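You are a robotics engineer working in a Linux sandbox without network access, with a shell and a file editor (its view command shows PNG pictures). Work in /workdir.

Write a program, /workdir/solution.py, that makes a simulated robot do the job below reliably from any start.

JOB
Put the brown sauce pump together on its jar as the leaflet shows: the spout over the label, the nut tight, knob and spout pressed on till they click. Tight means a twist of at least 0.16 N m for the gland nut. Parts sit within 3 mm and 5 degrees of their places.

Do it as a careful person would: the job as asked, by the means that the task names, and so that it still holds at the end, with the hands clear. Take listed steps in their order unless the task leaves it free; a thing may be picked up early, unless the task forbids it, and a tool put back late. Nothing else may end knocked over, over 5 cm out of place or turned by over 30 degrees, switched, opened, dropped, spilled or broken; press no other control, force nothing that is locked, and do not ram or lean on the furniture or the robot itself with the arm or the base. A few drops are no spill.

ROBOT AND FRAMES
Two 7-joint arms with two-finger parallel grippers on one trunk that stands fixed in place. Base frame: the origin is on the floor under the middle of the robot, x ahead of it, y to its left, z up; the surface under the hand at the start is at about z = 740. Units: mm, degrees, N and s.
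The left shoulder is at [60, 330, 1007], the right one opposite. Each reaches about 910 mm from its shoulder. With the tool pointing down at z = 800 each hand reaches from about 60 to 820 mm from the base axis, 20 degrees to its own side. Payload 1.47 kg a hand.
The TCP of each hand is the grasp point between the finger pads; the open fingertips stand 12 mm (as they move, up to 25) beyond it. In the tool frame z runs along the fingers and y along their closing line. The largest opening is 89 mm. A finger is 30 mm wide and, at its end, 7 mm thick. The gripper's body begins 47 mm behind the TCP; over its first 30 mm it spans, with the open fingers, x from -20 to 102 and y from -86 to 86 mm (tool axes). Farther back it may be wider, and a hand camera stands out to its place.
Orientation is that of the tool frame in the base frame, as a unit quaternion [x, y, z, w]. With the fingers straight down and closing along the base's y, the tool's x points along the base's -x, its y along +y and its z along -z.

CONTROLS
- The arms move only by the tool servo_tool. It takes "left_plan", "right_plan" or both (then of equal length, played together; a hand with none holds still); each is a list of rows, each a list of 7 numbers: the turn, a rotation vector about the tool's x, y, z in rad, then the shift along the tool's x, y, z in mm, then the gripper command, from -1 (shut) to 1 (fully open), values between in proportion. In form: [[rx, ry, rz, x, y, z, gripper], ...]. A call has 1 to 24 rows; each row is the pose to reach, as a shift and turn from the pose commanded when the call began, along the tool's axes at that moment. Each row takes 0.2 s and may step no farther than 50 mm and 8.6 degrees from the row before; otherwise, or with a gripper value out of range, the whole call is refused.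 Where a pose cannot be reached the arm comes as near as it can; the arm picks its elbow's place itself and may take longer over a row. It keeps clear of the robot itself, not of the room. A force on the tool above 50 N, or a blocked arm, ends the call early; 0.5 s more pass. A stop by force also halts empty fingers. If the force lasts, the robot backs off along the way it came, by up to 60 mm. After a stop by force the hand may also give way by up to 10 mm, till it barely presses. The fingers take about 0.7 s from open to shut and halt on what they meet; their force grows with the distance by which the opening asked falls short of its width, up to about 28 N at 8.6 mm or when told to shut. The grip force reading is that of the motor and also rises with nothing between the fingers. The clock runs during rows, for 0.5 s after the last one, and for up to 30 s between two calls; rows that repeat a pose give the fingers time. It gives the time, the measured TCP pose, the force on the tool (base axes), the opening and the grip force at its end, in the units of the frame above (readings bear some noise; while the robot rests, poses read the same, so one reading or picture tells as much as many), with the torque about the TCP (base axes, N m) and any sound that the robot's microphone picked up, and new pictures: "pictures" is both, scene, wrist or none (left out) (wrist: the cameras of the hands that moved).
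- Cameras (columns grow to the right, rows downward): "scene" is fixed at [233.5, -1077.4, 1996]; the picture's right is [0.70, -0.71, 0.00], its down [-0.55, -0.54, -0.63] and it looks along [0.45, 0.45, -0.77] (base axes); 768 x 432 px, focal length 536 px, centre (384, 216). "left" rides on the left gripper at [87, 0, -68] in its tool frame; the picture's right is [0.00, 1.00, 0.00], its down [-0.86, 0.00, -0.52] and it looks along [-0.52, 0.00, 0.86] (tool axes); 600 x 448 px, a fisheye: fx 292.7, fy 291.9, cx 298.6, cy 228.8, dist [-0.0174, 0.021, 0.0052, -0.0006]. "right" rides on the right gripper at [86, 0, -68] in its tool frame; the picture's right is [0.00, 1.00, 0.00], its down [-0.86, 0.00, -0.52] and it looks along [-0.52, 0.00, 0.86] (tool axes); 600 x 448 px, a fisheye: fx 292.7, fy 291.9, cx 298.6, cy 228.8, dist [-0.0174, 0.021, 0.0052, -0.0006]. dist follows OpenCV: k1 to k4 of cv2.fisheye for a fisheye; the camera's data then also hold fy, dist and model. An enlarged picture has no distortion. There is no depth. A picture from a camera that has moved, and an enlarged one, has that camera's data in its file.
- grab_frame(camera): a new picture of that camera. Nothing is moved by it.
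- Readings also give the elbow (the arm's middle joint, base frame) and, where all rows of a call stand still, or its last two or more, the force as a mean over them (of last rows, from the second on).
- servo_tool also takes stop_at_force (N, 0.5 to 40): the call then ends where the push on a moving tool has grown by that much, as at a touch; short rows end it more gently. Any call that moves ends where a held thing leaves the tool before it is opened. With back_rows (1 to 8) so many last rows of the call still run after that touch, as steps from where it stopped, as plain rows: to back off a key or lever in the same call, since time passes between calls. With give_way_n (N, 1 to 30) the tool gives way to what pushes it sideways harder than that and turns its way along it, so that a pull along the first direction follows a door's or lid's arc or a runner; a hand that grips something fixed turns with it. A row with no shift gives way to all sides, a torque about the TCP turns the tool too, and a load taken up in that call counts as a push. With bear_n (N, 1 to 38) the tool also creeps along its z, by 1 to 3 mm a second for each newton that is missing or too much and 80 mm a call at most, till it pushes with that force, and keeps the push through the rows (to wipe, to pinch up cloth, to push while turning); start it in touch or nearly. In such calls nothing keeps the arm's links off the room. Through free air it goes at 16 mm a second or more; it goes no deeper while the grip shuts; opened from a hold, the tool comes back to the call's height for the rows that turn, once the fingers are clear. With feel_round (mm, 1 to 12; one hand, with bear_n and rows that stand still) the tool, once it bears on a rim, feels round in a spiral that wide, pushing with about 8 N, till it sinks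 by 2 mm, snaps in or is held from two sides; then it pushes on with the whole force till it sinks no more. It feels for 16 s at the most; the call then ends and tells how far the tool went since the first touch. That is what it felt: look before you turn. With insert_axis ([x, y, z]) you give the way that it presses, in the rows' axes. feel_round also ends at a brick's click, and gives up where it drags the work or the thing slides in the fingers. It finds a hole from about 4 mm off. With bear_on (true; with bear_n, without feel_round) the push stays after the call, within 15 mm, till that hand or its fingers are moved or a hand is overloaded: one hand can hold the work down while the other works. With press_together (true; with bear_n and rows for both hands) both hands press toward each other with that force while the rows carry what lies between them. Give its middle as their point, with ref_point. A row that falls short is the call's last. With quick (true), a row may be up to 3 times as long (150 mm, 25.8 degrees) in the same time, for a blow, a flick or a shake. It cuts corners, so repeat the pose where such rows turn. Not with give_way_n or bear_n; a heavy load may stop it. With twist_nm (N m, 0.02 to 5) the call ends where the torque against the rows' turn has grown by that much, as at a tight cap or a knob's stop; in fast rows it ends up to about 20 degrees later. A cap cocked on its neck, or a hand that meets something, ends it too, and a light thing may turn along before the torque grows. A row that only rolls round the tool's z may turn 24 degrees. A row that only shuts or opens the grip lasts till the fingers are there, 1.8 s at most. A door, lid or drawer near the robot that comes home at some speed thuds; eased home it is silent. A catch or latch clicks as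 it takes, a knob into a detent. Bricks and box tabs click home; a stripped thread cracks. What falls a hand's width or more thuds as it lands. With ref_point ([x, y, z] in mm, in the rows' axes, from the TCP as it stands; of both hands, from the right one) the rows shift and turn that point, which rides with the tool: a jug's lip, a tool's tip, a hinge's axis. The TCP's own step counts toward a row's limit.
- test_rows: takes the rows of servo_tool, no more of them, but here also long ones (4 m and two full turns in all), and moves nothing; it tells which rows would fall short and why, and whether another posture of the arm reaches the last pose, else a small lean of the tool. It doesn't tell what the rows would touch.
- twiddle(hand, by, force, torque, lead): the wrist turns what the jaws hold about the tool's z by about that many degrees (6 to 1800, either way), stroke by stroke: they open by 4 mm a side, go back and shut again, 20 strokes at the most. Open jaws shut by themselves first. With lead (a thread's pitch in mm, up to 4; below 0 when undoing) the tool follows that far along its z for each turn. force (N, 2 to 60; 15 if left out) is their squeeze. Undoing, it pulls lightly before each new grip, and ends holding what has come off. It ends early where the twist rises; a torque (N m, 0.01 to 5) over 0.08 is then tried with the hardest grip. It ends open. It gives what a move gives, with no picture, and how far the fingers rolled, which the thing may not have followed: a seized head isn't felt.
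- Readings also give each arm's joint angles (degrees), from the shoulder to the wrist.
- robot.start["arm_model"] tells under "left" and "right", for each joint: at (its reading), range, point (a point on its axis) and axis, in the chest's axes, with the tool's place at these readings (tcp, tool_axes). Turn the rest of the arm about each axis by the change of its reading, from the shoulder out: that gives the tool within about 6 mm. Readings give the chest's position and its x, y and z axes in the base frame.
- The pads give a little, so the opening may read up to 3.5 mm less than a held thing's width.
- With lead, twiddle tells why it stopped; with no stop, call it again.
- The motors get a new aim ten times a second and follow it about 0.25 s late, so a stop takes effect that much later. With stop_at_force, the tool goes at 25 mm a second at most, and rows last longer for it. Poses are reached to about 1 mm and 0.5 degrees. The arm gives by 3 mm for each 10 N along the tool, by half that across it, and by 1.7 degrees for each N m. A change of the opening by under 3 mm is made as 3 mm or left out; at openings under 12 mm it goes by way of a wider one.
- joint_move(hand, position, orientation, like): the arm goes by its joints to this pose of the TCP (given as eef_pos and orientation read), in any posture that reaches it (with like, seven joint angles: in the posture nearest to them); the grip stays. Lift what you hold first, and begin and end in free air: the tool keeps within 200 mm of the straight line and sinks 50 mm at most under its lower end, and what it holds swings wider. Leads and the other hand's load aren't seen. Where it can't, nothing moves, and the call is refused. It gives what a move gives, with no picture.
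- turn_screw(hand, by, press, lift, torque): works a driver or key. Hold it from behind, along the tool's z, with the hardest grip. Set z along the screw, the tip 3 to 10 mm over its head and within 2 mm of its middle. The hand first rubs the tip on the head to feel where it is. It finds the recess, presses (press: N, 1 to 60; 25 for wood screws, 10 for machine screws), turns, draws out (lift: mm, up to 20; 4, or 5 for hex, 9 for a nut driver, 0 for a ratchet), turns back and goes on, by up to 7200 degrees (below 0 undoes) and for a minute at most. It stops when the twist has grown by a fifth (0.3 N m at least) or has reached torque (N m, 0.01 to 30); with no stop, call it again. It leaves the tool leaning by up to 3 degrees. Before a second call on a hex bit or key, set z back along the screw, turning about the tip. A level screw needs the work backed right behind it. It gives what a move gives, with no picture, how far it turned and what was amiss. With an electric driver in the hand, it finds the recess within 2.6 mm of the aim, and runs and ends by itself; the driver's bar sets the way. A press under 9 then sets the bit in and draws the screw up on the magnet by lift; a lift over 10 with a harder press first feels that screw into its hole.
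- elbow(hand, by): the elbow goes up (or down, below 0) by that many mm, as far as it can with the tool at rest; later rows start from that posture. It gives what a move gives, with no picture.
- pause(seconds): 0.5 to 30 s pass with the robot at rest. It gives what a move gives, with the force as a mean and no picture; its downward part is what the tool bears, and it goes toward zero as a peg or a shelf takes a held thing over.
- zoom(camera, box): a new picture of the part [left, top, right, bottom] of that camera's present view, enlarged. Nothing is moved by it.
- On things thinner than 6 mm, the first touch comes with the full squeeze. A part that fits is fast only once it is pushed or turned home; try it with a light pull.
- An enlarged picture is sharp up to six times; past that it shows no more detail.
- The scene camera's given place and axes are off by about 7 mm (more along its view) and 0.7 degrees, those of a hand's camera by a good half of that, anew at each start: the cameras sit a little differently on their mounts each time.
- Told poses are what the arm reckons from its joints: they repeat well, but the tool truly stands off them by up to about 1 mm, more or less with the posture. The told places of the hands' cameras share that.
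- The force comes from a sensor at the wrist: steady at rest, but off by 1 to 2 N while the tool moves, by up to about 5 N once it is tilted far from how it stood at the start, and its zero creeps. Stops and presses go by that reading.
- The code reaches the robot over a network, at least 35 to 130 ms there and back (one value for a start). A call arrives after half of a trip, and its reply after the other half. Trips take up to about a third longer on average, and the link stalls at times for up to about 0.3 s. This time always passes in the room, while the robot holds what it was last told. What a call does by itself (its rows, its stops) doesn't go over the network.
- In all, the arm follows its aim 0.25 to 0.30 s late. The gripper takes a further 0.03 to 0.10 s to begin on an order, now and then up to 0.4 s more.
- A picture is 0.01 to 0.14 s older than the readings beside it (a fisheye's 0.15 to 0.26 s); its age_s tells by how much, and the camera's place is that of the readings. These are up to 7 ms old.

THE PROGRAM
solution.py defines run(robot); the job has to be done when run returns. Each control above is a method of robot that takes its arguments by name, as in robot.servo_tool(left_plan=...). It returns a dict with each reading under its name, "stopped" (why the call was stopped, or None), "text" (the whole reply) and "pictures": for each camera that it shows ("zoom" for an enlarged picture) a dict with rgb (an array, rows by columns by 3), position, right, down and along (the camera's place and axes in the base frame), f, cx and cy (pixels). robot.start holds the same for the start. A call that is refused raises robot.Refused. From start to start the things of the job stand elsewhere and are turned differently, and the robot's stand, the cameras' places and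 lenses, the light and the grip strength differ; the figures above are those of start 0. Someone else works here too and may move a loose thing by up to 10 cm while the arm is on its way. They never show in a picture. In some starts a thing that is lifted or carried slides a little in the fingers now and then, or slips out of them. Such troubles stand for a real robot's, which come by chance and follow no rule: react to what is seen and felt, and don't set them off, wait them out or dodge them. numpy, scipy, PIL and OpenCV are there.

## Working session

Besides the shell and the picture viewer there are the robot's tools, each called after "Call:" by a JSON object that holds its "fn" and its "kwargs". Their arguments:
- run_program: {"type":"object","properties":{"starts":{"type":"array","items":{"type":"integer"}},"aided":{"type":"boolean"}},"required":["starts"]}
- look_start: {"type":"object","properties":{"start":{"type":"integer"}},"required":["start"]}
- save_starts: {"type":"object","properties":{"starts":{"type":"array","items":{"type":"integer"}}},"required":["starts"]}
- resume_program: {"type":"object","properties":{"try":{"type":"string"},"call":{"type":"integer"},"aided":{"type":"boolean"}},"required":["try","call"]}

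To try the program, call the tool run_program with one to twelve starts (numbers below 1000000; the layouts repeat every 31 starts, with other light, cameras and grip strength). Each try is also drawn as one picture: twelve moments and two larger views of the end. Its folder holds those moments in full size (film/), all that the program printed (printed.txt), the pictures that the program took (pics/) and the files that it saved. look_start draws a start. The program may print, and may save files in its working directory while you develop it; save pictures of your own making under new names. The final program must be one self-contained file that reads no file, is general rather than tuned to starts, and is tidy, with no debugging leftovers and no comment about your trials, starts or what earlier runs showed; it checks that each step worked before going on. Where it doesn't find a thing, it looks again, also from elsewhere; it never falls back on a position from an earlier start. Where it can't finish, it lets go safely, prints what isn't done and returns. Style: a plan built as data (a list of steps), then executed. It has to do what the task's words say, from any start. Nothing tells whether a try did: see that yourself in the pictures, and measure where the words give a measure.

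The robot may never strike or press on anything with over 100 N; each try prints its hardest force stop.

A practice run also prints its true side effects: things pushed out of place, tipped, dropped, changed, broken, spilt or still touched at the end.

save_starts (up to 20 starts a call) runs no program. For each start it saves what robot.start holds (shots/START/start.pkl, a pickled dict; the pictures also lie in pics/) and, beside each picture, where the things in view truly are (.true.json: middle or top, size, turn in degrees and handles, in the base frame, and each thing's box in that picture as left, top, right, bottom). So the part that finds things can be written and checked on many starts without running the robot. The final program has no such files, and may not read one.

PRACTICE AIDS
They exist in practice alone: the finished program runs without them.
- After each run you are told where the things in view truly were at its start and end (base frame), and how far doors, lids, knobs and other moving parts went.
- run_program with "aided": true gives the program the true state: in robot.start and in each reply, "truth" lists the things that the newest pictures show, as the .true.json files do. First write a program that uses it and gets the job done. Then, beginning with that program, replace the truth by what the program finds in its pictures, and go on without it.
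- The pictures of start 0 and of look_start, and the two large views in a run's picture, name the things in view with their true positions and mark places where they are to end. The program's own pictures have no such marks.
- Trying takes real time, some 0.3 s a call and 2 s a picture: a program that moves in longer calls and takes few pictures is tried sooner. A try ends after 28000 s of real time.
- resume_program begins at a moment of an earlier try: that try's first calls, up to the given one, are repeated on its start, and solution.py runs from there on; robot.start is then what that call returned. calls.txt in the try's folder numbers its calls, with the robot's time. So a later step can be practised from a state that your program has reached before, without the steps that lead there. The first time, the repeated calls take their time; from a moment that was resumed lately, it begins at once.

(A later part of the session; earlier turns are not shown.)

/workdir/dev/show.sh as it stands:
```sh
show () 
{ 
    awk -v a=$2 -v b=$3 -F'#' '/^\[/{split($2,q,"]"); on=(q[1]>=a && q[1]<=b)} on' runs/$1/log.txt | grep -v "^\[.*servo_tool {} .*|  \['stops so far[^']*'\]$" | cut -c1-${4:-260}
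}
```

Call:
{"fn": "run_program", "kwargs": {"starts": [77,43,64,78,79,80,81,93,94,95,96,97], "aided": true}}

```text
start 77: the program ran to its end; ended at 1165 s after 809 calls; force stops 0; side effects: none; picture: runs/043_start77/film.png
truly, at the start (base frame, mm): brown sauce jar middle [678.0, 33.0, 787.0], turned 9.0 degrees; sauce pump lid middle [720.0, 316.0, 774.0], turned -75.0 degrees; barrel seal middle [591.0, -148.0, 765.0], turned -91.0 degrees; pump barrel middle [540.0, 416.0, 797.0], turned 77.0 degrees; valve ball middle [598.0, 252.0, 774.0], turned -75.0 degrees; pump spring middle [688.0, -275.0, 790.0], turned -91.0 degrees; pump plunger middle [778.0, -277.0, 795.0], turned -91.0 degrees; rod guide middle [589.0, -218.0, 768.0], turned -91.0 degrees; gland nut middle [665.0, -170.0, 780.0], turned -91.0 degrees; plunger knob middle [592.0, -286.0, 774.0], turned -91.0 degrees; pump spout middle [754.0, -167.0, 784.0], turned -91.0 degrees
truly, at the end (base frame, mm): brown sauce jar middle [394.0, 36.0, 787.0], turned -90.0 degrees; sauce pump lid middle [395.0, 37.0, 841.0], turned -90.0 degrees; barrel seal middle [416.0, 38.0, 852.0], turned -90.0 degrees; pump barrel middle [416.0, 38.0, 815.0], turned 74.0 degrees; valve ball middle [416.0, 38.0, 770.0], turned -78.0 degrees; pump spring middle [416.0, 38.0, 794.0], turned -89.0 degrees; pump plunger middle [417.0, 38.0, 873.0], turned -91.0 degrees; rod guide middle [417.0, 37.0, 874.0], turned -86.0 degrees; gland nut middle [417.0, 37.0, 867.0], turned -90.0 degrees; plunger knob middle [417.0, 38.0, 925.0], turned -91.0 degrees; pump spout middle [323.0, 38.0, 878.0], turned -91.0 degrees; blue drying board middle [672.0, 323.0, 754.0], turned -75.0 degrees
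hang the barrel in the seal: the barrel has slipped out of the fingers
The pump is put together.

start 43: the program ran to its end; ended at 980 s after 635 calls; force stops 0; side effects: none; picture: runs/043_start43/film.png
truly, at the start (base frame, mm): brown sauce jar middle [647.0, 128.0, 787.0], turned 58.0 degrees; sauce pump lid middle [705.0, 380.0, 774.0], turned -90.0 degrees; barrel seal middle [517.0, -41.0, 765.0], turned -92.0 degrees; pump barrel middle [503.0, 364.0, 797.0], turned -16.0 degrees; valve ball middle [570.0, 350.0, 774.0], turned -90.0 degrees; pump spring middle [612.0, -170.0, 790.0], turned -92.0 degrees; pump plunger middle [702.0, -174.0, 795.0], turned -92.0 degrees; rod guide middle [514.0, -111.0, 768.0], turned -92.0 degrees; gland nut middle [591.0, -64.0, 780.0], turned -92.0 degrees; plunger knob middle [517.0, -180.0, 774.0], turned -92.0 degrees; pump spout middle [680.0, -63.0, 784.0], turned -92.0 degrees; blue peg board middle [614.0, -115.0, 761.0], turned -92.0 degrees; blue drying board middle [660.0, 400.0, 754.0], turned -90.0 degrees
truly, at the end (base frame, mm): brown sauce jar middle [375.0, 46.0, 787.0], turned -89.0 degrees; sauce pump lid middle [376.0, 46.0, 841.0], turned -89.0 degrees; pump plunger middle [397.0, 46.0, 873.0], turned -94.0 degrees; rod guide middle [398.0, 46.0, 874.0], turned -92.0 degrees; gland nut middle [398.0, 46.0, 867.0], turned -90.0 degrees; plunger knob middle [398.0, 46.0, 926.0], turned -100.0 degrees; pump spout middle [304.0, 45.0, 878.0], turned -89.0 degrees; blue drying board middle [660.0, 400.0, 754.0], turned -90.0 degrees
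lay the lid on the jar: the fingers missed the lid
press the knob on: the knob has not clicked
The pump is put together.

start 64: the program ran to its end; ended at 813 s after 531 calls; force stops 0; side effects: none; picture: runs/043_start64/film.png
truly, at the start (base frame, mm): brown sauce jar middle [648.0, 131.0, 787.0], turned 171.0 degrees; sauce pump lid middle [674.0, 333.0, 774.0], turned -91.0 degrees; barrel seal middle [521.0, -121.0, 765.0], turned -87.0 degrees; pump barrel middle [502.0, 480.0, 797.0], turned 62.0 degrees; valve ball middle [538.0, 306.0, 774.0], turned -91.0 degrees; pump spring middle [628.0, -241.0, 790.0], turned -87.0 degrees; pump plunger middle [718.0, -236.0, 795.0], turned -87.0 degrees; rod guide middle [525.0, -191.0, 768.0], turned -87.0 degrees; gland nut middle [597.0, -137.0, 780.0], turned -87.0 degrees; plunger knob middle [534.0, -259.0, 774.0], turned -87.0 degrees; pump spout middle [685.0, -127.0, 784.0], turned -87.0 degrees; blue peg board middle [625.0, -186.0, 761.0], turned -87.0 degrees; blue drying board middle [629.0, 354.0, 754.0], turned -91.0 degrees
truly, at the end (base frame, mm): brown sauce jar middle [394.0, 36.0, 787.0], turned -90.0 degrees; sauce pump lid middle [396.0, 37.0, 841.0], turned -90.0 degrees; barrel seal middle [418.0, 38.0, 852.0], turned -89.0 degrees; pump barrel middle [418.0, 38.0, 815.0], turned 40.0 degrees; valve ball middle [418.0, 38.0, 770.0], turned -87.0 degrees; pump spring middle [418.0, 37.0, 794.0], turned -100.0 degrees; pump plunger middle [418.0, 38.0, 873.0], turned -85.0 degrees; rod guide middle [418.0, 38.0, 874.0], turned -88.0 degrees; gland nut middle [418.0, 37.0, 867.0], turned -82.0 degrees; plunger knob middle [418.0, 38.0, 925.0], turned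 -87.0 degrees; pump spout middle [324.0, 37.0, 878.0], turned -89.0 degrees; blue drying board middle [629.0, 354.0, 754.0], turned -91.0 degrees; blue peg board middle [625.0, -186.0, 761.0], turned -87.0 degrees
The pump is put together.

start 78: the program ran to its end; ended at 800 s after 526 calls; force stops 0; side effects: none; picture: runs/043_start78/film.png
truly, at the start (base frame, mm): brown sauce jar middle [596.0, 142.0, 787.0], turned 10.0 degrees; sauce pump lid middle [655.0, 380.0, 774.0], turned -90.0 degrees; barrel seal middle [476.0, -30.0, 765.0], turned -88.0 degrees; pump barrel middle [381.0, 375.0, 797.0], turned -153.0 degrees; valve ball middle [520.0, 350.0, 774.0], turned -90.0 degrees; pump spring middle [580.0, -151.0, 790.0], turned -88.0 degrees; pump plunger middle [670.0, -148.0, 795.0], turned -88.0 degrees; rod guide middle [478.0, -100.0, 768.0], turned -88.0 degrees; gland nut middle [551.0, -47.0, 780.0], turned -88.0 degrees; plunger knob middle [485.0, -168.0, 774.0], turned -88.0 degrees; pump spout middle [640.0, -39.0, 784.0], turned -88.0 degrees; blue peg board middle [578.0, -96.0, 761.0], turned -88.0 degrees; blue drying board middle [610.0, 400.0, 754.0], turned -90.0 degrees
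truly, at the end (base frame, mm): brown sauce jar middle [374.0, 95.0, 787.0], turned -91.0 degrees; sauce pump lid middle [374.0, 96.0, 841.0], turned -92.0 degrees; barrel seal middle [395.0, 95.0, 852.0], turned -92.0 degrees; pump barrel middle [395.0, 95.0, 815.0], turned -167.0 degrees; valve ball middle [395.0, 95.0, 770.0], turned -29.0 degrees; pump spring middle [395.0, 95.0, 794.0], turned -106.0 degrees; pump plunger middle [396.0, 95.0, 873.0], turned -87.0 degrees; rod guide middle [395.0, 96.0, 874.0], turned -90.0 degrees; gland nut middle [396.0, 95.0, 867.0], turned -91.0 degrees; plunger knob middle [395.0, 95.0, 925.0], turned -88.0 degrees; pump spout middle [303.0, 98.0, 878.0], turned -92.0 degrees; blue drying board middle [610.0, 400.0, 754.0], turned -90.0 degrees
The pump is put together.

start 79: the program ran to its end; ended at 764 s after 484 calls; force stops 0; side effects: none; picture: runs/043_start79/film.png
truly, at the start (base frame, mm): brown sauce jar middle [610.0, 170.0, 787.0], turned -144.0 degrees; sauce pump lid middle [705.0, 380.0, 774.0], turned -90.0 degrees; barrel seal middle [560.0, -52.0, 765.0], turned -91.0 degrees; pump barrel middle [386.0, 379.0, 797.0], turned 121.0 degrees; valve ball middle [570.0, 350.0, 774.0], turned -90.0 degrees; pump spring middle [659.0, -178.0, 790.0], turned -91.0 degrees; pump plunger middle [749.0, -179.0, 795.0], turned -91.0 degrees; rod guide middle [559.0, -122.0, 768.0], turned -91.0 degrees; gland nut middle [635.0, -72.0, 780.0], turned -91.0 degrees; plunger knob middle [563.0, -190.0, 774.0], turned -91.0 degrees; pump spout middle [723.0, -68.0, 784.0], turned -91.0 degrees; blue peg board middle [659.0, -123.0, 761.0], turned -91.0 degrees; blue drying board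 middle [660.0, 400.0, 754.0], turned -90.0 degrees
truly, at the end (base frame, mm): brown sauce jar middle [393.0, 34.0, 787.0], turned -91.0 degrees; sauce pump lid middle [394.0, 35.0, 841.0], turned -90.0 degrees; barrel seal middle [415.0, 36.0, 852.0], turned -58.0 degrees; pump barrel middle [415.0, 36.0, 815.0], turned 108.0 degrees; valve ball middle [415.0, 36.0, 770.0], turned 52.0 degrees; pump spring middle [414.0, 36.0, 794.0], turned -90.0 degrees; pump plunger middle [415.0, 36.0, 873.0], turned -89.0 degrees; rod guide middle [415.0, 36.0, 874.0], turned -88.0 degrees; gland nut middle [416.0, 35.0, 867.0], turned -90.0 degrees; plunger knob middle [415.0, 36.0, 925.0], turned -91.0 degrees; pump spout middle [322.0, 34.0, 878.0], turned -89.0 degrees; blue drying board middle [660.0, 400.0, 754.0], turned -90.0 degrees
The pump is put together.

start 80: the program ran to its end; ended at 1638 s after 1039 calls; force stops 0; side effects: none; picture: runs/043_start80/film.png
truly, at the start (base frame, mm): brown sauce jar middle [627.0, 107.0, 787.0], turned -127.0 degrees; sauce pump lid middle [655.0, 330.0, 774.0], turned -90.0 degrees; barrel seal middle [474.0, -70.0, 765.0], turned -88.0 degrees; pump barrel middle [379.0, 320.0, 797.0], turned 43.0 degrees; valve ball middle [520.0, 300.0, 774.0], turned -90.0 degrees; pump spring middle [579.0, -191.0, 790.0], turned -88.0 degrees; pump plunger middle [669.0, -187.0, 795.0], turned -88.0 degrees; rod guide middle [477.0, -140.0, 768.0], turned -88.0 degrees; gland nut middle [550.0, -87.0, 780.0], turned -88.0 degrees; plunger knob middle [485.0, -208.0, 774.0], turned -88.0 degrees; pump spout middle [638.0, -78.0, 784.0], turned -88.0 degrees; blue drying board middle [610.0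, 350.0, 754.0], turned -90.0 degrees; blue peg board middle [577.0, -136.0, 761.0], turned -88.0 degrees
truly, at the end (base frame, mm): brown sauce jar middle [374.0, 64.0, 787.0], turned -90.0 degrees; sauce pump lid middle [376.0, 63.0, 841.0], turned -90.0 degrees; gland nut middle [398.0, 63.0, 867.0], turned -87.0 degrees; pump spout middle [280.0, 208.0, 748.0], turned 127.0 degrees; blue drying board middle [610.0, 350.0, 754.0], turned -90.0 degrees; blue peg board middle [577.0, -136.0, 761.0], turned -88.0 degrees
press the spout in: the spout does not go in
press the spout in: the spout does not go in
press the spout in: the spout has slipped out of the fingers
press the spout in: the fingers met something above the spout
press the spout in: the fingers met something above the spout
press the spout in: the fingers met something above the spout
Not done: press the spout in; take the hands away

start 81: the program ran to its end; ended at 802 s after 530 calls; force stops 0; side effects: none; picture: runs/043_start81/film.png
truly, at the start (base frame, mm): brown sauce jar middle [644.0, 70.0, 787.0], turned -62.0 degrees; sauce pump lid middle [755.0, 280.0, 774.0], turned -90.0 degrees; barrel seal middle [569.0, -145.0, 765.0], turned -86.0 degrees; pump barrel middle [529.0, 262.0, 797.0], turned -119.0 degrees; valve ball middle [620.0, 250.0, 774.0], turned -90.0 degrees; pump spring middle [678.0, -262.0, 790.0], turned -86.0 degrees; pump plunger middle [768.0, -255.0, 795.0], turned -86.0 degrees; rod guide middle [574.0, -214.0, 768.0], turned -86.0 degrees; gland nut middle [645.0, -159.0, 780.0], turned -86.0 degrees; plunger knob middle [584.0, -282.0, 774.0], turned -86.0 degrees; pump spout middle [733.0, -147.0, 784.0], turned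 -86.0 degrees; blue peg board middle [674.0, -207.0, 761.0], turned -86.0 degrees
truly, at the end (base frame, mm): brown sauce jar middle [395.0, 36.0, 787.0], turned -89.0 degrees; sauce pump lid middle [396.0, 37.0, 841.0], turned -89.0 degrees; barrel seal middle [419.0, 38.0, 852.0], turned -89.0 degrees; pump barrel middle [419.0, 37.0, 815.0], turned -118.0 degrees; valve ball middle [419.0, 37.0, 770.0], turned -45.0 degrees; pump spring middle [419.0, 38.0, 794.0], turned -109.0 degrees; pump plunger middle [419.0, 38.0, 873.0], turned -86.0 degrees; rod guide middle [419.0, 38.0, 874.0], turned -80.0 degrees; gland nut middle [418.0, 38.0, 867.0], turned -82.0 degrees; plunger knob middle [419.0, 38.0, 925.0], turned -85.0 degrees; pump spout middle [325.0, 36.0, 878.0], turned -89.0 degrees
stand the jar ready: the fingers missed the jar
The pump is put together.

start 93: the program ran to its end; ended at 850 s after 519 calls; force stops 0; side effects: none; picture: runs/043_start93/film.png
truly, at the start (base frame, mm): brown sauce jar middle [571.0, 136.0, 787.0], turned 135.0 degrees; sauce pump lid middle [647.0, 371.0, 774.0], turned -92.0 degrees; barrel seal middle [467.0, -86.0, 765.0], turned -76.0 degrees; pump barrel middle [448.0, 404.0, 797.0], turned 165.0 degrees; valve ball middle [511.0, 345.0, 774.0], turned -92.0 degrees; pump spring middle [594.0, -183.0, 790.0], turned -76.0 degrees; pump plunger middle [682.0, -162.0, 795.0], turned -76.0 degrees; rod guide middle [484.0, -154.0, 768.0], turned -76.0 degrees; gland nut middle [545.0, -87.0, 780.0], turned -76.0 degrees; plunger knob middle [505.0, -219.0, 774.0], turned -76.0 degrees; pump spout middle [630.0, -61.0, 784.0], turned -76.0 degrees; blue peg board middle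 [581.0, -130.0, 761.0], turned -76.0 degrees; blue drying board middle [602.0, 392.0, 754.0], turned -92.0 degrees
truly, at the end (base frame, mm): brown sauce jar middle [395.0, 45.0, 787.0], turned -90.0 degrees; sauce pump lid middle [395.0, 46.0, 841.0], turned -90.0 degrees; pump barrel middle [417.0, 47.0, 815.0], turned 150.0 degrees; valve ball middle [417.0, 47.0, 770.0], turned -26.0 degrees; pump plunger middle [418.0, 46.0, 873.0], turned -74.0 degrees; rod guide middle [417.0, 47.0, 874.0], turned -75.0 degrees; gland nut middle [417.0, 46.0, 867.0], turned 49.0 degrees; plunger knob middle [418.0, 46.0, 925.0], turned -76.0 degrees; pump spout middle [324.0, 46.0, 878.0], turned -89.0 degrees; blue drying board middle [602.0, 392.0, 754.0], turned -92.0 degrees; blue peg board middle [581.0, -130.0, 761.0], turned -76.0 degrees
put the seal in the neck: the fingers met something above the seal
The pump is put together.

start 94: the program ran to its end; ended at 794 s after 480 calls; force stops 0; side effects: none; picture: runs/043_start94/film.png
truly, at the start (base frame, mm): brown sauce jar middle [544.0, 160.0, 787.0], turned 84.0 degrees; sauce pump lid middle [609.0, 362.0, 774.0], turned -114.0 degrees; barrel seal middle [487.0, -17.0, 765.0], turned -81.0 degrees; pump barrel middle [442.0, 483.0, 797.0], turned 52.0 degrees; valve ball middle [473.0, 389.0, 774.0], turned -114.0 degrees; pump spring middle [605.0, -124.0, 790.0], turned -81.0 degrees; pump plunger middle [694.0, -110.0, 795.0], turned -81.0 degrees; rod guide middle [498.0, -86.0, 768.0], turned -81.0 degrees; gland nut middle [564.0, -24.0, 780.0], turned -81.0 degrees; plunger knob middle [514.0, -152.0, 774.0], turned -81.0 degrees; pump spout middle [651.0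, -5.0, 784.0], turned -81.0 degrees; blue peg board middle [597.0, -70.0, 761.0], turned -81.0 degrees; blue drying board middle [576.0, 399.0, 754.0], turned -114.0 degrees
truly, at the end (base frame, mm): brown sauce jar middle [375.0, 105.0, 787.0], turned -90.0 degrees; sauce pump lid middle [376.0, 107.0, 841.0], turned -90.0 degrees; barrel seal middle [398.0, 107.0, 852.0], turned -82.0 degrees; pump barrel middle [398.0, 107.0, 815.0], turned 25.0 degrees; valve ball middle [398.0, 107.0, 770.0], turned -116.0 degrees; pump spring middle [399.0, 107.0, 794.0], turned -93.0 degrees; pump plunger middle [399.0, 107.0, 873.0], turned -82.0 degrees; rod guide middle [399.0, 107.0, 874.0], turned -83.0 degrees; gland nut middle [398.0, 107.0, 867.0], turned -77.0 degrees; plunger knob middle [399.0, 107.0, 925.0], turned -82.0 degrees; pump spout middle [305.0, 107.0, 878.0], turned -90.0 degrees; blue drying board middle [576.0, 399.0, 754.0], turned -114.0 degrees
The pump is put together.

start 95: the program ran to its end; ended at 1182 s after 734 calls; force stops 0; side effects: none; picture: runs/043_start95/film.png
truly, at the start (base frame, mm): brown sauce jar middle [648.0, 131.0, 787.0], turned 171.0 degrees; sauce pump lid middle [674.0, 333.0, 774.0], turned -91.0 degrees; barrel seal middle [521.0, -121.0, 765.0], turned -87.0 degrees; pump barrel middle [502.0, 480.0, 797.0], turned 62.0 degrees; valve ball middle [538.0, 306.0, 774.0], turned -91.0 degrees; pump spring middle [628.0, -241.0, 790.0], turned -87.0 degrees; pump plunger middle [718.0, -236.0, 795.0], turned -87.0 degrees; rod guide middle [525.0, -191.0, 768.0], turned -87.0 degrees; gland nut middle [597.0, -137.0, 780.0], turned -87.0 degrees; plunger knob middle [534.0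, -259.0, 774.0], turned -87.0 degrees; pump spout middle [685.0, -127.0, 784.0], turned -87.0 degrees; blue drying board middle [629.0, 354.0, 754.0], turned -91.0 degrees; blue peg board middle [625.0, -186.0, 761.0], turned -87.0 degrees
truly, at the end (base frame, mm): brown sauce jar middle [395.0, 35.0, 787.0], turned -91.0 degrees; sauce pump lid middle [396.0, 36.0, 841.0], turned -91.0 degrees; pump plunger middle [417.0, 36.0, 873.0], turned -88.0 degrees; rod guide middle [417.0, 37.0, 874.0], turned -84.0 degrees; gland nut middle [418.0, 36.0, 867.0], turned -89.0 degrees; plunger knob middle [417.0, 36.0, 925.0], turned -87.0 degrees; pump spout middle [324.0, 37.0, 878.0], turned -90.0 degrees; blue drying board middle [629.0, 354.0, 754.0], turned -91.0 degrees; blue peg board middle [625.0, -186.0, 761.0], turned -87.0 degrees
press the spout in: the spout has slipped out of the fingers
press the spout in: the spout has slipped out of the fingers
The pump is put together.

start 96: the program ran to its end; ended at 1081 s after 777 calls; force stops 0; side effects: none; picture: runs/043_start96/film.png
truly, at the start (base frame, mm): brown sauce jar middle [671.0, 82.0, 787.0], turned -102.0 degrees; sauce pump lid middle [705.0, 330.0, 774.0], turned -90.0 degrees; barrel seal middle [516.0, -92.0, 765.0], turned -93.0 degrees; pump barrel middle [467.0, 352.0, 797.0], turned -116.0 degrees; valve ball middle [570.0, 300.0, 774.0], turned -90.0 degrees; pump spring middle [610.0, -221.0, 790.0], turned -93.0 degrees; pump plunger middle [700.0, -225.0, 795.0], turned -93.0 degrees; rod guide middle [513.0, -162.0, 768.0], turned -93.0 degrees; gland nut middle [590.0, -115.0, 780.0], turned -93.0 degrees; plunger knob middle [515.0, -230.0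, 774.0], turned -93.0 degrees; pump spout middle [679.0, -114.0, 784.0], turned -93.0 degrees; blue peg board middle [613.0, -166.0, 761.0], turned -93.0 degrees
truly, at the end (base frame, mm): brown sauce jar middle [393.0, 35.0, 787.0], turned -92.0 degrees; sauce pump lid middle [394.0, 36.0, 841.0], turned -93.0 degrees; pump barrel middle [415.0, 35.0, 815.0], turned -123.0 degrees; valve ball middle [415.0, 35.0, 770.0], turned -113.0 degrees; pump plunger middle [415.0, 35.0, 873.0], turned -95.0 degrees; rod guide middle [415.0, 35.0, 874.0], turned -93.0 degrees; gland nut middle [416.0, 35.0, 867.0], turned -92.0 degrees; plunger knob middle [415.0, 35.0, 925.0], turned -93.0 degrees; pump spout middle [322.0, 38.0, 878.0], turned -92.0 degrees; blue drying board middle [660.0, 350.0, 754.0], turned -90.0 degrees; blue peg board middle [613.0, -166.0, 761.0], turned -93.0 degrees
lay the lid on the jar: the lid does not go in
lay the lid on the jar: the lid does not sit in the fingers as it was taken
hang the barrel in the seal: the barrel has slipped out of the fingers
The pump is put together.

start 97: the program ran to its end; ended at 867 s after 606 calls; force stops 0; side effects: none; picture: runs/043_start97/film.png
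truly, at the start (base frame, mm): brown sauce jar middle [682.0, -28.0, 787.0], turned 95.0 degrees; sauce pump lid middle [705.0, 230.0, 774.0], turned -90.0 degrees; barrel seal middle [520.0, -154.0, 765.0], turned -88.0 degrees; pump barrel middle [376.0, 303.0, 797.0], turned 0.0 degrees; valve ball middle [570.0, 200.0, 774.0], turned -90.0 degrees; pump spring middle [625.0, -275.0, 790.0], turned -88.0 degrees; pump plunger middle [715.0, -271.0, 795.0], turned -88.0 degrees; rod guide middle [523.0, -224.0, 768.0], turned -88.0 degrees; gland nut middle [596.0, -171.0, 780.0], turned -88.0 degrees; plunger knob middle [531.0, -291.0, 774.0], turned -88.0 degrees; pump spout middle [684.0, -162.0, 784.0], turned -88.0 degrees; blue peg board middle [623.0, -220.0, 761.0], turned -88.0 degrees; blue drying board middle [660.0, 250.0, 754.0], turned -90.0 degrees
truly, at the end (base frame, mm): brown sauce jar middle [394.0, 36.0, 787.0], turned -90.0 degrees; sauce pump lid middle [395.0, 37.0, 841.0], turned -90.0 degrees; barrel seal middle [417.0, 38.0, 852.0], turned -96.0 degrees; pump barrel middle [417.0, 39.0, 815.0], turned 0.0 degrees; valve ball middle [417.0, 39.0, 770.0], turned -109.0 degrees; pump spring middle [416.0, 38.0, 794.0], turned -107.0 degrees; pump plunger middle [417.0, 38.0, 873.0], turned -89.0 degrees; rod guide middle [417.0, 38.0, 874.0], turned -86.0 degrees; gland nut middle [417.0, 37.0, 867.0], turned -89.0 degrees; plunger knob middle [417.0, 38.0, 925.0], turned -87.0 degrees; pump spout middle [323.0, 37.0, 878.0], turned -89.0 degrees; blue peg board middle [623.0, -220.0, 761.0], turned -88.0 degrees; blue drying board middle [660.0, 250.0, 754.0], turned -90.0 degrees
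The pump is put together.
```

```bash
cd /workdir; python3 dev/sm.py 043 | cut -c1-190
```

```text
##### 043_start43
[185 #111] !! SETBACK the fingers missed the lid
[224 #137]    examine v16 lid at [700. 382. 774.] -> none [722.2 388.8 765.9] tilt 174 sup 0.14 n 272 TRUE [727.0, 439.0, 774.0] tilt 0 3s
[253 #152]    examine v18 lid at [727. 440. 774.] -> OK [727.2 439.4 774. ] tilt 0 sup 0.78 n 1946 TRUE [727.0, 439.0, 774.0] tilt 0 3s
[452 #284]    lies_in_barrel ball True [1, 99, 48, 40]
[499 #317]    lies_in_barrel spring True [2, 0, 136, 36]
[866 #562] !! SETBACK the knob has not clicked
[904 #588]    examine v67 knob at [401. 46. 925.] -> OK [398.6 45.3 926.1] tilt 0 sup 0.97 n 348 TRUE [398.0, 46.0, 926.0] tilt 1 5s
[980 #635] END
   touches knob:13
##### 043_start64
[344 #235] drop the ball in the barrel | held v26 0.68 tilt 3
[362 #254]    lies_in_barrel ball True [1, 106, 56, 53]
[446 #322]    lies_in_barrel spring True [4, 3, 144, 41]
[812 #531] END
   touches lid:1 spring:5
##### 043_start77
[345 #216]    examine v25 barrel at [466. 183. 798.] -> OK [465.6 183.7 797.5] tilt 0 sup 0.76 n 1351 TRUE [466.0, 184.0, 797.0] tilt 0 6s
[431 #270]    lies_in_barrel ball True [3, 110, 63, 53]
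[467 #287] put the spring in the barrel | held v36 0.64 tilt 0
[604 #420]    lies_in_barrel spring True [10, 9, 178, 75]
[1165 #809] END
   touches spring:17 guide:8 guide:17 spout:2
##### 043_start78
[358 #246]    lies_in_barrel ball True [3, 86, 48, 43]
[406 #281]    lies_in_barrel spring True [5, 10, 159, 53]
[800 #526] END
   touches barrel:1 guide:5
##### 043_start79
[330 #225] drop the ball in the barrel | held v23 0.57 tilt 5
[344 #239]    lies_in_barrel ball True [2, 90, 43, 39]
[397 #279]    lies_in_barrel spring True [5, 5, 33, 53]
[397 #280] put the spring in the barrel | WORLD ball [415.0, 35.0] z[762.0, 777.0] yaw 53.0 tilt 174 -> [414.0, 35.0] z[760.0, 779.0] yaw 52.0 tilt 162
[764 #484] END
   touches seal:2
##### 043_start80
[299 #197] drop the ball in the barrel | held v23 0.64 tilt 2
[319 #217]    lies_in_barrel ball True [2, 105, 66, 55]
[388 #268]    lies_in_barrel spring True [3, 3, 145, 39]
[728 #455] press the spout in | held v57 0.65 tilt 8
[923 #647] !! SETBACK the spout does not go in
[932 #653] press the spout in | held v60 0.93 tilt 5
[1115 #828] !! SETBACK the spout does not go in
[1187 #864]    examine v66 spout at [ 365. -297. 777.] -> OK [ 369.2 -311.8 748.4] tilt 96 sup 0.65 n 1051 TRUE [370.0, -312.0, 748.0] tilt 96 15s
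[1187 #864]    side_grip right yaw -255 hold [11. -0. 20.4] lean -21 -> 75
[1283 #906]    examine v70 spout at [ 329. -339. 749.] -> OK [ 328.3 -339.1 748.4] tilt 96 sup 0.78 n 960 TRUE [327.0, -339.0, 748.0] tilt 96 15s
[1283 #906]    side_grip right yaw -30 hold [11. 0. 20.4] lean -21 -> 75
[1404 #959]    examine v77 spout at [304. 63. 878.] -> none [319.5 83. 746.9] tilt 90 sup 0.40 n 115 TRUE [280.0, 208.0, 748.0] tilt 96 41s
[1473 #976]    examine v79 spout at [282. 209. 748.] -> OK [280.1 208.8 748.4] tilt 96 sup 0.66 n 981 TRUE [280.0, 208.0, 748.0] tilt 96 12s
[1473 #976]    side_grip left yaw 127 hold [11. 0. 20.4] lean -21 -> 75
[1492 #978] !! SETBACK the fingers met something above the spout
[1536 #1004]    examine v83 spout at [281. 209. 748.] -> OK [280.1 208.8 748.4] tilt 96 sup 0.67 n 980 TRUE [280.0, 208.0, 748.0] tilt 96 16s
[1536 #1004]    side_grip left yaw 127 hold [11. 0. 20.4] lean -21 -> 75
[1558 #1006] !! SETBACK the fingers met something above the spout
[1606 #1033]    examine v87 spout at [280. 209. 748.] -> OK [280.1 208.9 748.4] tilt 96 sup 0.65 n 981 TRUE [280.0, 208.0, 748.0] tilt 96 16s
[1606 #1033]    side_grip left yaw 127 hold [11. -0. 20.4] lean -21 -> 75
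[1628 #1035] !! SETBACK the fingers met something above the spout
[1638 #1039] END
   touches lid:1 spring:3
##### 043_start81
[89 #62] !! SETBACK the fingers missed the jar
[326 #223] drop the ball in the barrel | held v25 0.68 tilt 2
[339 #237]    lies_in_barrel ball True [3, 93, 44, 37]
[409 #290]    lies_in_barrel spring True [4, 17, 145, 51]
[802 #530] END
   touches spring:2 guide:2
##### 043_start93
[187 #114] lay the lid on the jar | held v13 0.80 tilt 4
[226 #140] !! SETBACK the fingers met something above the seal
[270 #167]    examine v20 seal at [464. -82. 765.] -> none [461.3 -81.9 765.4] tilt 4 sup 0.09 n 795 TRUE [476.0, -115.0, 765.0] tilt 0 1s
[295 #184]    examine v22 seal at [ 477. -116. 765.] -> OK [ 476.5 -115.4 765.2] tilt 0 sup 0.94 n 778 TRUE [476.0, -115.0, 765.0] tilt 0 3s
[423 #269] drop the ball in the barrel | held v32 0.70 tilt 3
[438 #283]    lies_in_barrel ball True [2, 99, 57, 43]
[486 #317]    lies_in_barrel spring True [9, 5, 170, 39]
[850 #519] END
   touches 
##### 043_start94
[352 #220] drop the ball in the barrel | held v26 0.66 tilt 3
[372 #240]    lies_in_barrel ball True [3, 61, 28, 25]
[416 #268]    lies_in_barrel spring True [1, 1, 94, 29]
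[793 #480] END
   touches 
##### 043_start95
[362 #269] drop the ball in the barrel | held v26 0.69 tilt 5
[378 #286]    lies_in_barrel ball True [5, 92, 56, 39]
[414 #307] put the spring in the barrel | held v31 0.46 tilt 3
[433 #325]    lies_in_barrel spring True [0, 7, 128, 50]
[507 #373] slide the guide down the rod | held v41 0.68 tilt 0
[746 #506] press the spout in | .  {} p [701.6, -126.0, 858.9] F [-0.1, -0.1, -1.0]  w 0.0 | stopped in row 4 (right hand): the held thing left the tool; the commanded pose is now the measur
[790 #533]    examine v64 spout at [ 681. -113. 784.] -> none [ 702.8 -108.8 770.9] tilt 96 sup 0.37 n 947 TRUE [707.0, -106.0, 768.0] tilt 96 17s
[837 #548]    examine v66 spout at [ 708. -106. 768.] -> OK [ 706.8 -105.9 768.4] tilt 96 sup 0.73 n 946 TRUE [707.0, -106.0, 768.0] tilt 96 12s
[837 #548]    side_grip right yaw -52 hold [11. -0. 20.4] lean -21 -> 75
[865 #553] press the spout in | .  {} p [560.4, -42.0, 862.6] F [0.0, -0.3, -0.9]  w 0.0 | stopped in row 24 (right hand): the held thing left the tool; the commanded pose is now the measure
[923 #583]    examine v71 spout at [566. 73. 748.] -> OK [566.7 70.9 748.4] tilt 96 sup 0.69 n 947 TRUE [567.0, 70.0, 748.0] tilt 96 11s
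[923 #583]    side_grip right yaw -256 hold [11. 0. 20.4] lean -21 -> 75
[1020 #622]    examine v75 spout at [ 359. -188. 749.] -> OK [ 358.2 -188.3 748.4] tilt 96 sup 0.81 n 945 TRUE [358.0, -188.0, 748.0] tilt 96 15s
[1020 #622]    side_grip right yaw -30 hold [11. 0. 20.6] lean -28 -> 68
[1066 #637] press the spout in | held v76 0.17 tilt 6
[1182 #734] END
   touches lid:5 spout:9
##### 043_start96
[155 #94] lay the lid on the jar | held v10 0.35 tilt 10
[312 #269] !! SETBACK the lid does not go in
[321 #275] lay the lid on the jar | held v12 0.39 tilt 0
[321 #275] !! SETBACK the lid does not sit in the fingers as it was taken
[380 #308]    examine v16 lid at [307. 210. 755.] -> OK [314.9 211.7 754. ] tilt 0 sup 0.74 n 1939 TRUE [315.0, 212.0, 754.0] tilt 0 7s
[410 #323] lay the lid on the jar | held v17 0.35 tilt 11
[500 #388] hang the barrel in the seal | .  {} p [466.6, 351.9, 900.5] F [-0.2, 0.4, -0.3]  w 0.0 | stopped in row 4 (left hand): the held thing left the tool; the commanded pose is now the 
[536 #414]    examine v28 barrel at [467. 352. 798.] -> OK [466. 351.9 797.5] tilt 0 sup 0.80 n 1368 TRUE [466.0, 352.0, 797.0] tilt 0 9s
[622 #469] drop the ball in the barrel | held v34 0.73 tilt 4
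[640 #489]    lies_in_barrel ball True [2, 93, 62, 50]
[698 #535]    lies_in_barrel spring True [1, 5, 143, 30]
[1031 #731] press the spout in | held v68 0.89 tilt 5
[1081 #777] END
   touches lid:1 barrel:1 spring:2 spout:2
##### 043_start97
[312 #222] drop the ball in the barrel | held v26 0.70 tilt 3
[326 #236]    lies_in_barrel ball True [7, 125, 77, 71]
[430 #328]    lies_in_barrel spring True [8, 6, 185, 54]
[867 #606] END
   touches spring:8 guide:2 knob:8 spout:1
```

```bash
cd /workdir; . dev/show.sh; show 043_start80 440 475 230; echo ...; show 043_start80 645 668 230; ls runs/043_start80 | grep -E "v0(5[5-9]|6)"
```

```text
[700 #443]    v56 recognise spout sup 0.93 n 203 p [676.1 -77.5 751.5] yaw -87.5 d [-0.5 -0.6  0. ] [-0.2 -0.  -0.6] TRUE [638.0, -78.0] z[739.0, 829.0] yaw -88.0 tilt 9
[700 #443]    v56 recognise spout sup 0.63 n 203 p [683.8 -77.  751.5] yaw -87.3 d [ 1.1 -0.1  0. ] [-0.  -1.9 -0.3] TRUE [638.0, -78.0] z[739.0, 829.0] yaw -88.0 tilt 9
[710 #449]    open_to 0 -> w 10.0 sq 27.7 p [660.5 -77.7 829.3] F [ 0.4 -0.7 -0.4]
[710 #449]    close_on right spout w 10.0 yaw -178 lean 9 reach 102 err [-0.3  0.2 -0.1] F [ 0.4 -0.7 -0.4] J [24. 38.  0. 90. -5. 45. 24.]
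[728 #455]    v57 see_held spout sup 0.65 n 98 p [ 5.3  0.1 79.2] yaw -90.0 d [ 1.9 -0.3 -0.1] [ 0.   1.6 -0.2] TRUE [275.0, 64.0] z[912.0, 1000.0] yaw -90.0 tilt 8
[728 #455]    v57 see_held spout sup 0.89 n 105 p [ 8.5  0.  78.1] yaw -90.5 d [ 5.2 -0.4 -1.2] [ 0.2  6.5 -0.7] TRUE [275.0, 64.0] z[912.0, 1000.0] yaw -90.0 tilt 8
[728 #455]    v57 see_held spout sup 0.88 n 103 p [ 8.5  0.  78.1] yaw -90.7 d [10.8 -0.4 -1.2] [ 0.2 11.4 -0.8] TRUE [275.0, 64.0] z[912.0, 1000.0] yaw -90.0 tilt 8
[728 #455]    v57 see_held spout sup 0.88 n 105 p [ 8.6 -0.  78.1] yaw -90.5 d [-0.4 -0.4 -0.6] [ 0.2  1.5 -0.7] TRUE [275.0, 64.0] z[912.0, 1000.0] yaw -90.0 tilt 8
[728 #455]    v57 see_held spout sup 0.89 n 105 p [ 8.4 -0.  78.4] yaw -90.5 d [ 5.1 -0.4 -4.9] [ 0.2  6.6 -0.7] TRUE [275.0, 64.0] z[912.0, 1000.0] yaw -90.0 tilt 8
[728 #455]    v57 see_held spout sup 0.89 n 105 p [ 8.4 -0.  78.4] yaw -90.5 d [10.7 -0.4 -5. ] [ 0.2 11.5 -0.7] TRUE [275.0, 64.0] z[912.0, 1000.0] yaw -90.0 tilt 8
[728 #455]    v57 see_held spout sup 0.88 n 105 p [ 8.4 -0.  78.4] yaw -90.6 d [-0.5 -0.4 -4.3] [ 0.2  1.6 -0.8] TRUE [275.0, 64.0] z[912.0, 1000.0] yaw -90.0 tilt 8
[728 #455]    v57 see_held spout sup 0.89 n 105 p [ 8.3  0.  78.7] yaw -90.6 d [ 5.  -0.4 -8.6] [ 0.2  6.6 -0.8] TRUE [275.0, 64.0] z[912.0, 1000.0] yaw -90.0 tilt 8
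[728 #455]    v57 see_held spout sup 0.90 n 105 p [ 8.3  0.  78.7] yaw -90.6 d [10.6 -0.4 -8.7] [ 0.2 11.6 -0.8] TRUE [275.0, 64.0] z[912.0, 1000.0] yaw -90.0 tilt 8
[728 #455]    v57 see_held spout sup 0.89 n 105 p [ 8.3  0.  78.7] yaw -90.5 d [-0.6 -0.4 -8.1] [ 0.2  1.7 -0.7] TRUE [275.0, 64.0] z[912.0, 1000.0] yaw -90.0 tilt 8
[730 #457]    v58 recognise lid sup 0.74 n 271 p [376.   63.8 827.7] yaw -89.9 d [ 0.4 -0.  -0.2] [ 0.  0. -0.] TRUE [375.0, 64.0] z[827.0, 855.0] yaw -90.0 tilt 0
[730 #457]    v58 recognise lid sup 0.74 n 271 p [376.   63.8 827.7] yaw -89.9 d [-1.1 -4.5 -0.2] [ 0.  0. -6.] TRUE [375.0, 64.0] z[827.0, 855.0] yaw -90.0 tilt 0
[731 #459]    v59 see_host lid sup 0.80 n 147 p [376.   64.  827.7] yaw -89.9 d [0.1 0.1 0. ] [0. 0. 0.] TRUE [375.0, 64.0] z[827.0, 855.0] yaw -90.0 tilt 0
[739 #465]      . touch [336.9, 64.1, 928.5] F [0.5, -0.3, -0.3] 
[748 #474]      . touch [337.0, 63.8, 928.5] F [0.5, -0.5, 0.1] 
...
[922 #646]      . touch [334.3, 63.8, 927.4] F [0.7, -0.4, -0.6] 
[923 #647] !! SETBACK the spout does not go in
[923 #648]   WORLD spout [638.0, -78.0] z[739.0, 829.0] yaw -88.0 tilt 9 -> [305.0, 64.0] z[849.0, 933.0] yaw -90.0 tilt 5
[927 #650] == press the spout in
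[932 #653]    v60 see_held spout sup 0.93 n 101 p [12.3  0.  77.4] yaw -90.1 d [ 3.8  0.  -0.7] [0.  3.9 0.4] TRUE [276.0, 64.0] z[915.0, 1000.0] yaw -90.0 tilt 5
[934 #655]    v61 recognise lid sup 0.78 n 270 p [375.9  63.8 827.8] yaw -89.9 d [-0.1 -0.1  0.1] [ 0.   0.  -0.1] TRUE [375.0, 64.0] z[827.0, 855.0] yaw -90.0 tilt 0
[934 #655]    v61 recognise lid sup 0.78 n 270 p [375.9  63.9 827.8] yaw -89.9 d [-0.1 -4.6  0.1] [ 0.  0. -6.] TRUE [375.0, 64.0] z[827.0, 855.0] yaw -90.0 tilt 0
[935 #657]    v62 see_host lid sup 0.83 n 146 p [375.9  63.9 827.8] yaw -89.9 d [0.  0.1 0. ] [0. 0. 0.] TRUE [375.0, 64.0] z[827.0, 855.0] yaw -90.0 tilt 0
[947 #667]      . touch [337.6, 64.1, 927.2] F [0.7, -0.5, -0.3] 
v055_knob_confirm.jpg
v056_spout_recognise.jpg
v057_spout_see_held.jpg
v058_lid_recognise.jpg
v059_lid_see_host.jpg
v060_spout_see_held.jpg
v061_lid_recognise.jpg
v062_lid_see_host.jpg
v063_drying_see_board.jpg
v064_peg_see_board.jpg
v065_lid_recognise.jpg
v066_spout_examine.jpg
v067_drying_see_board.jpg
v068_peg_see_board.jpg
v069_lid_recognise.jpg
```

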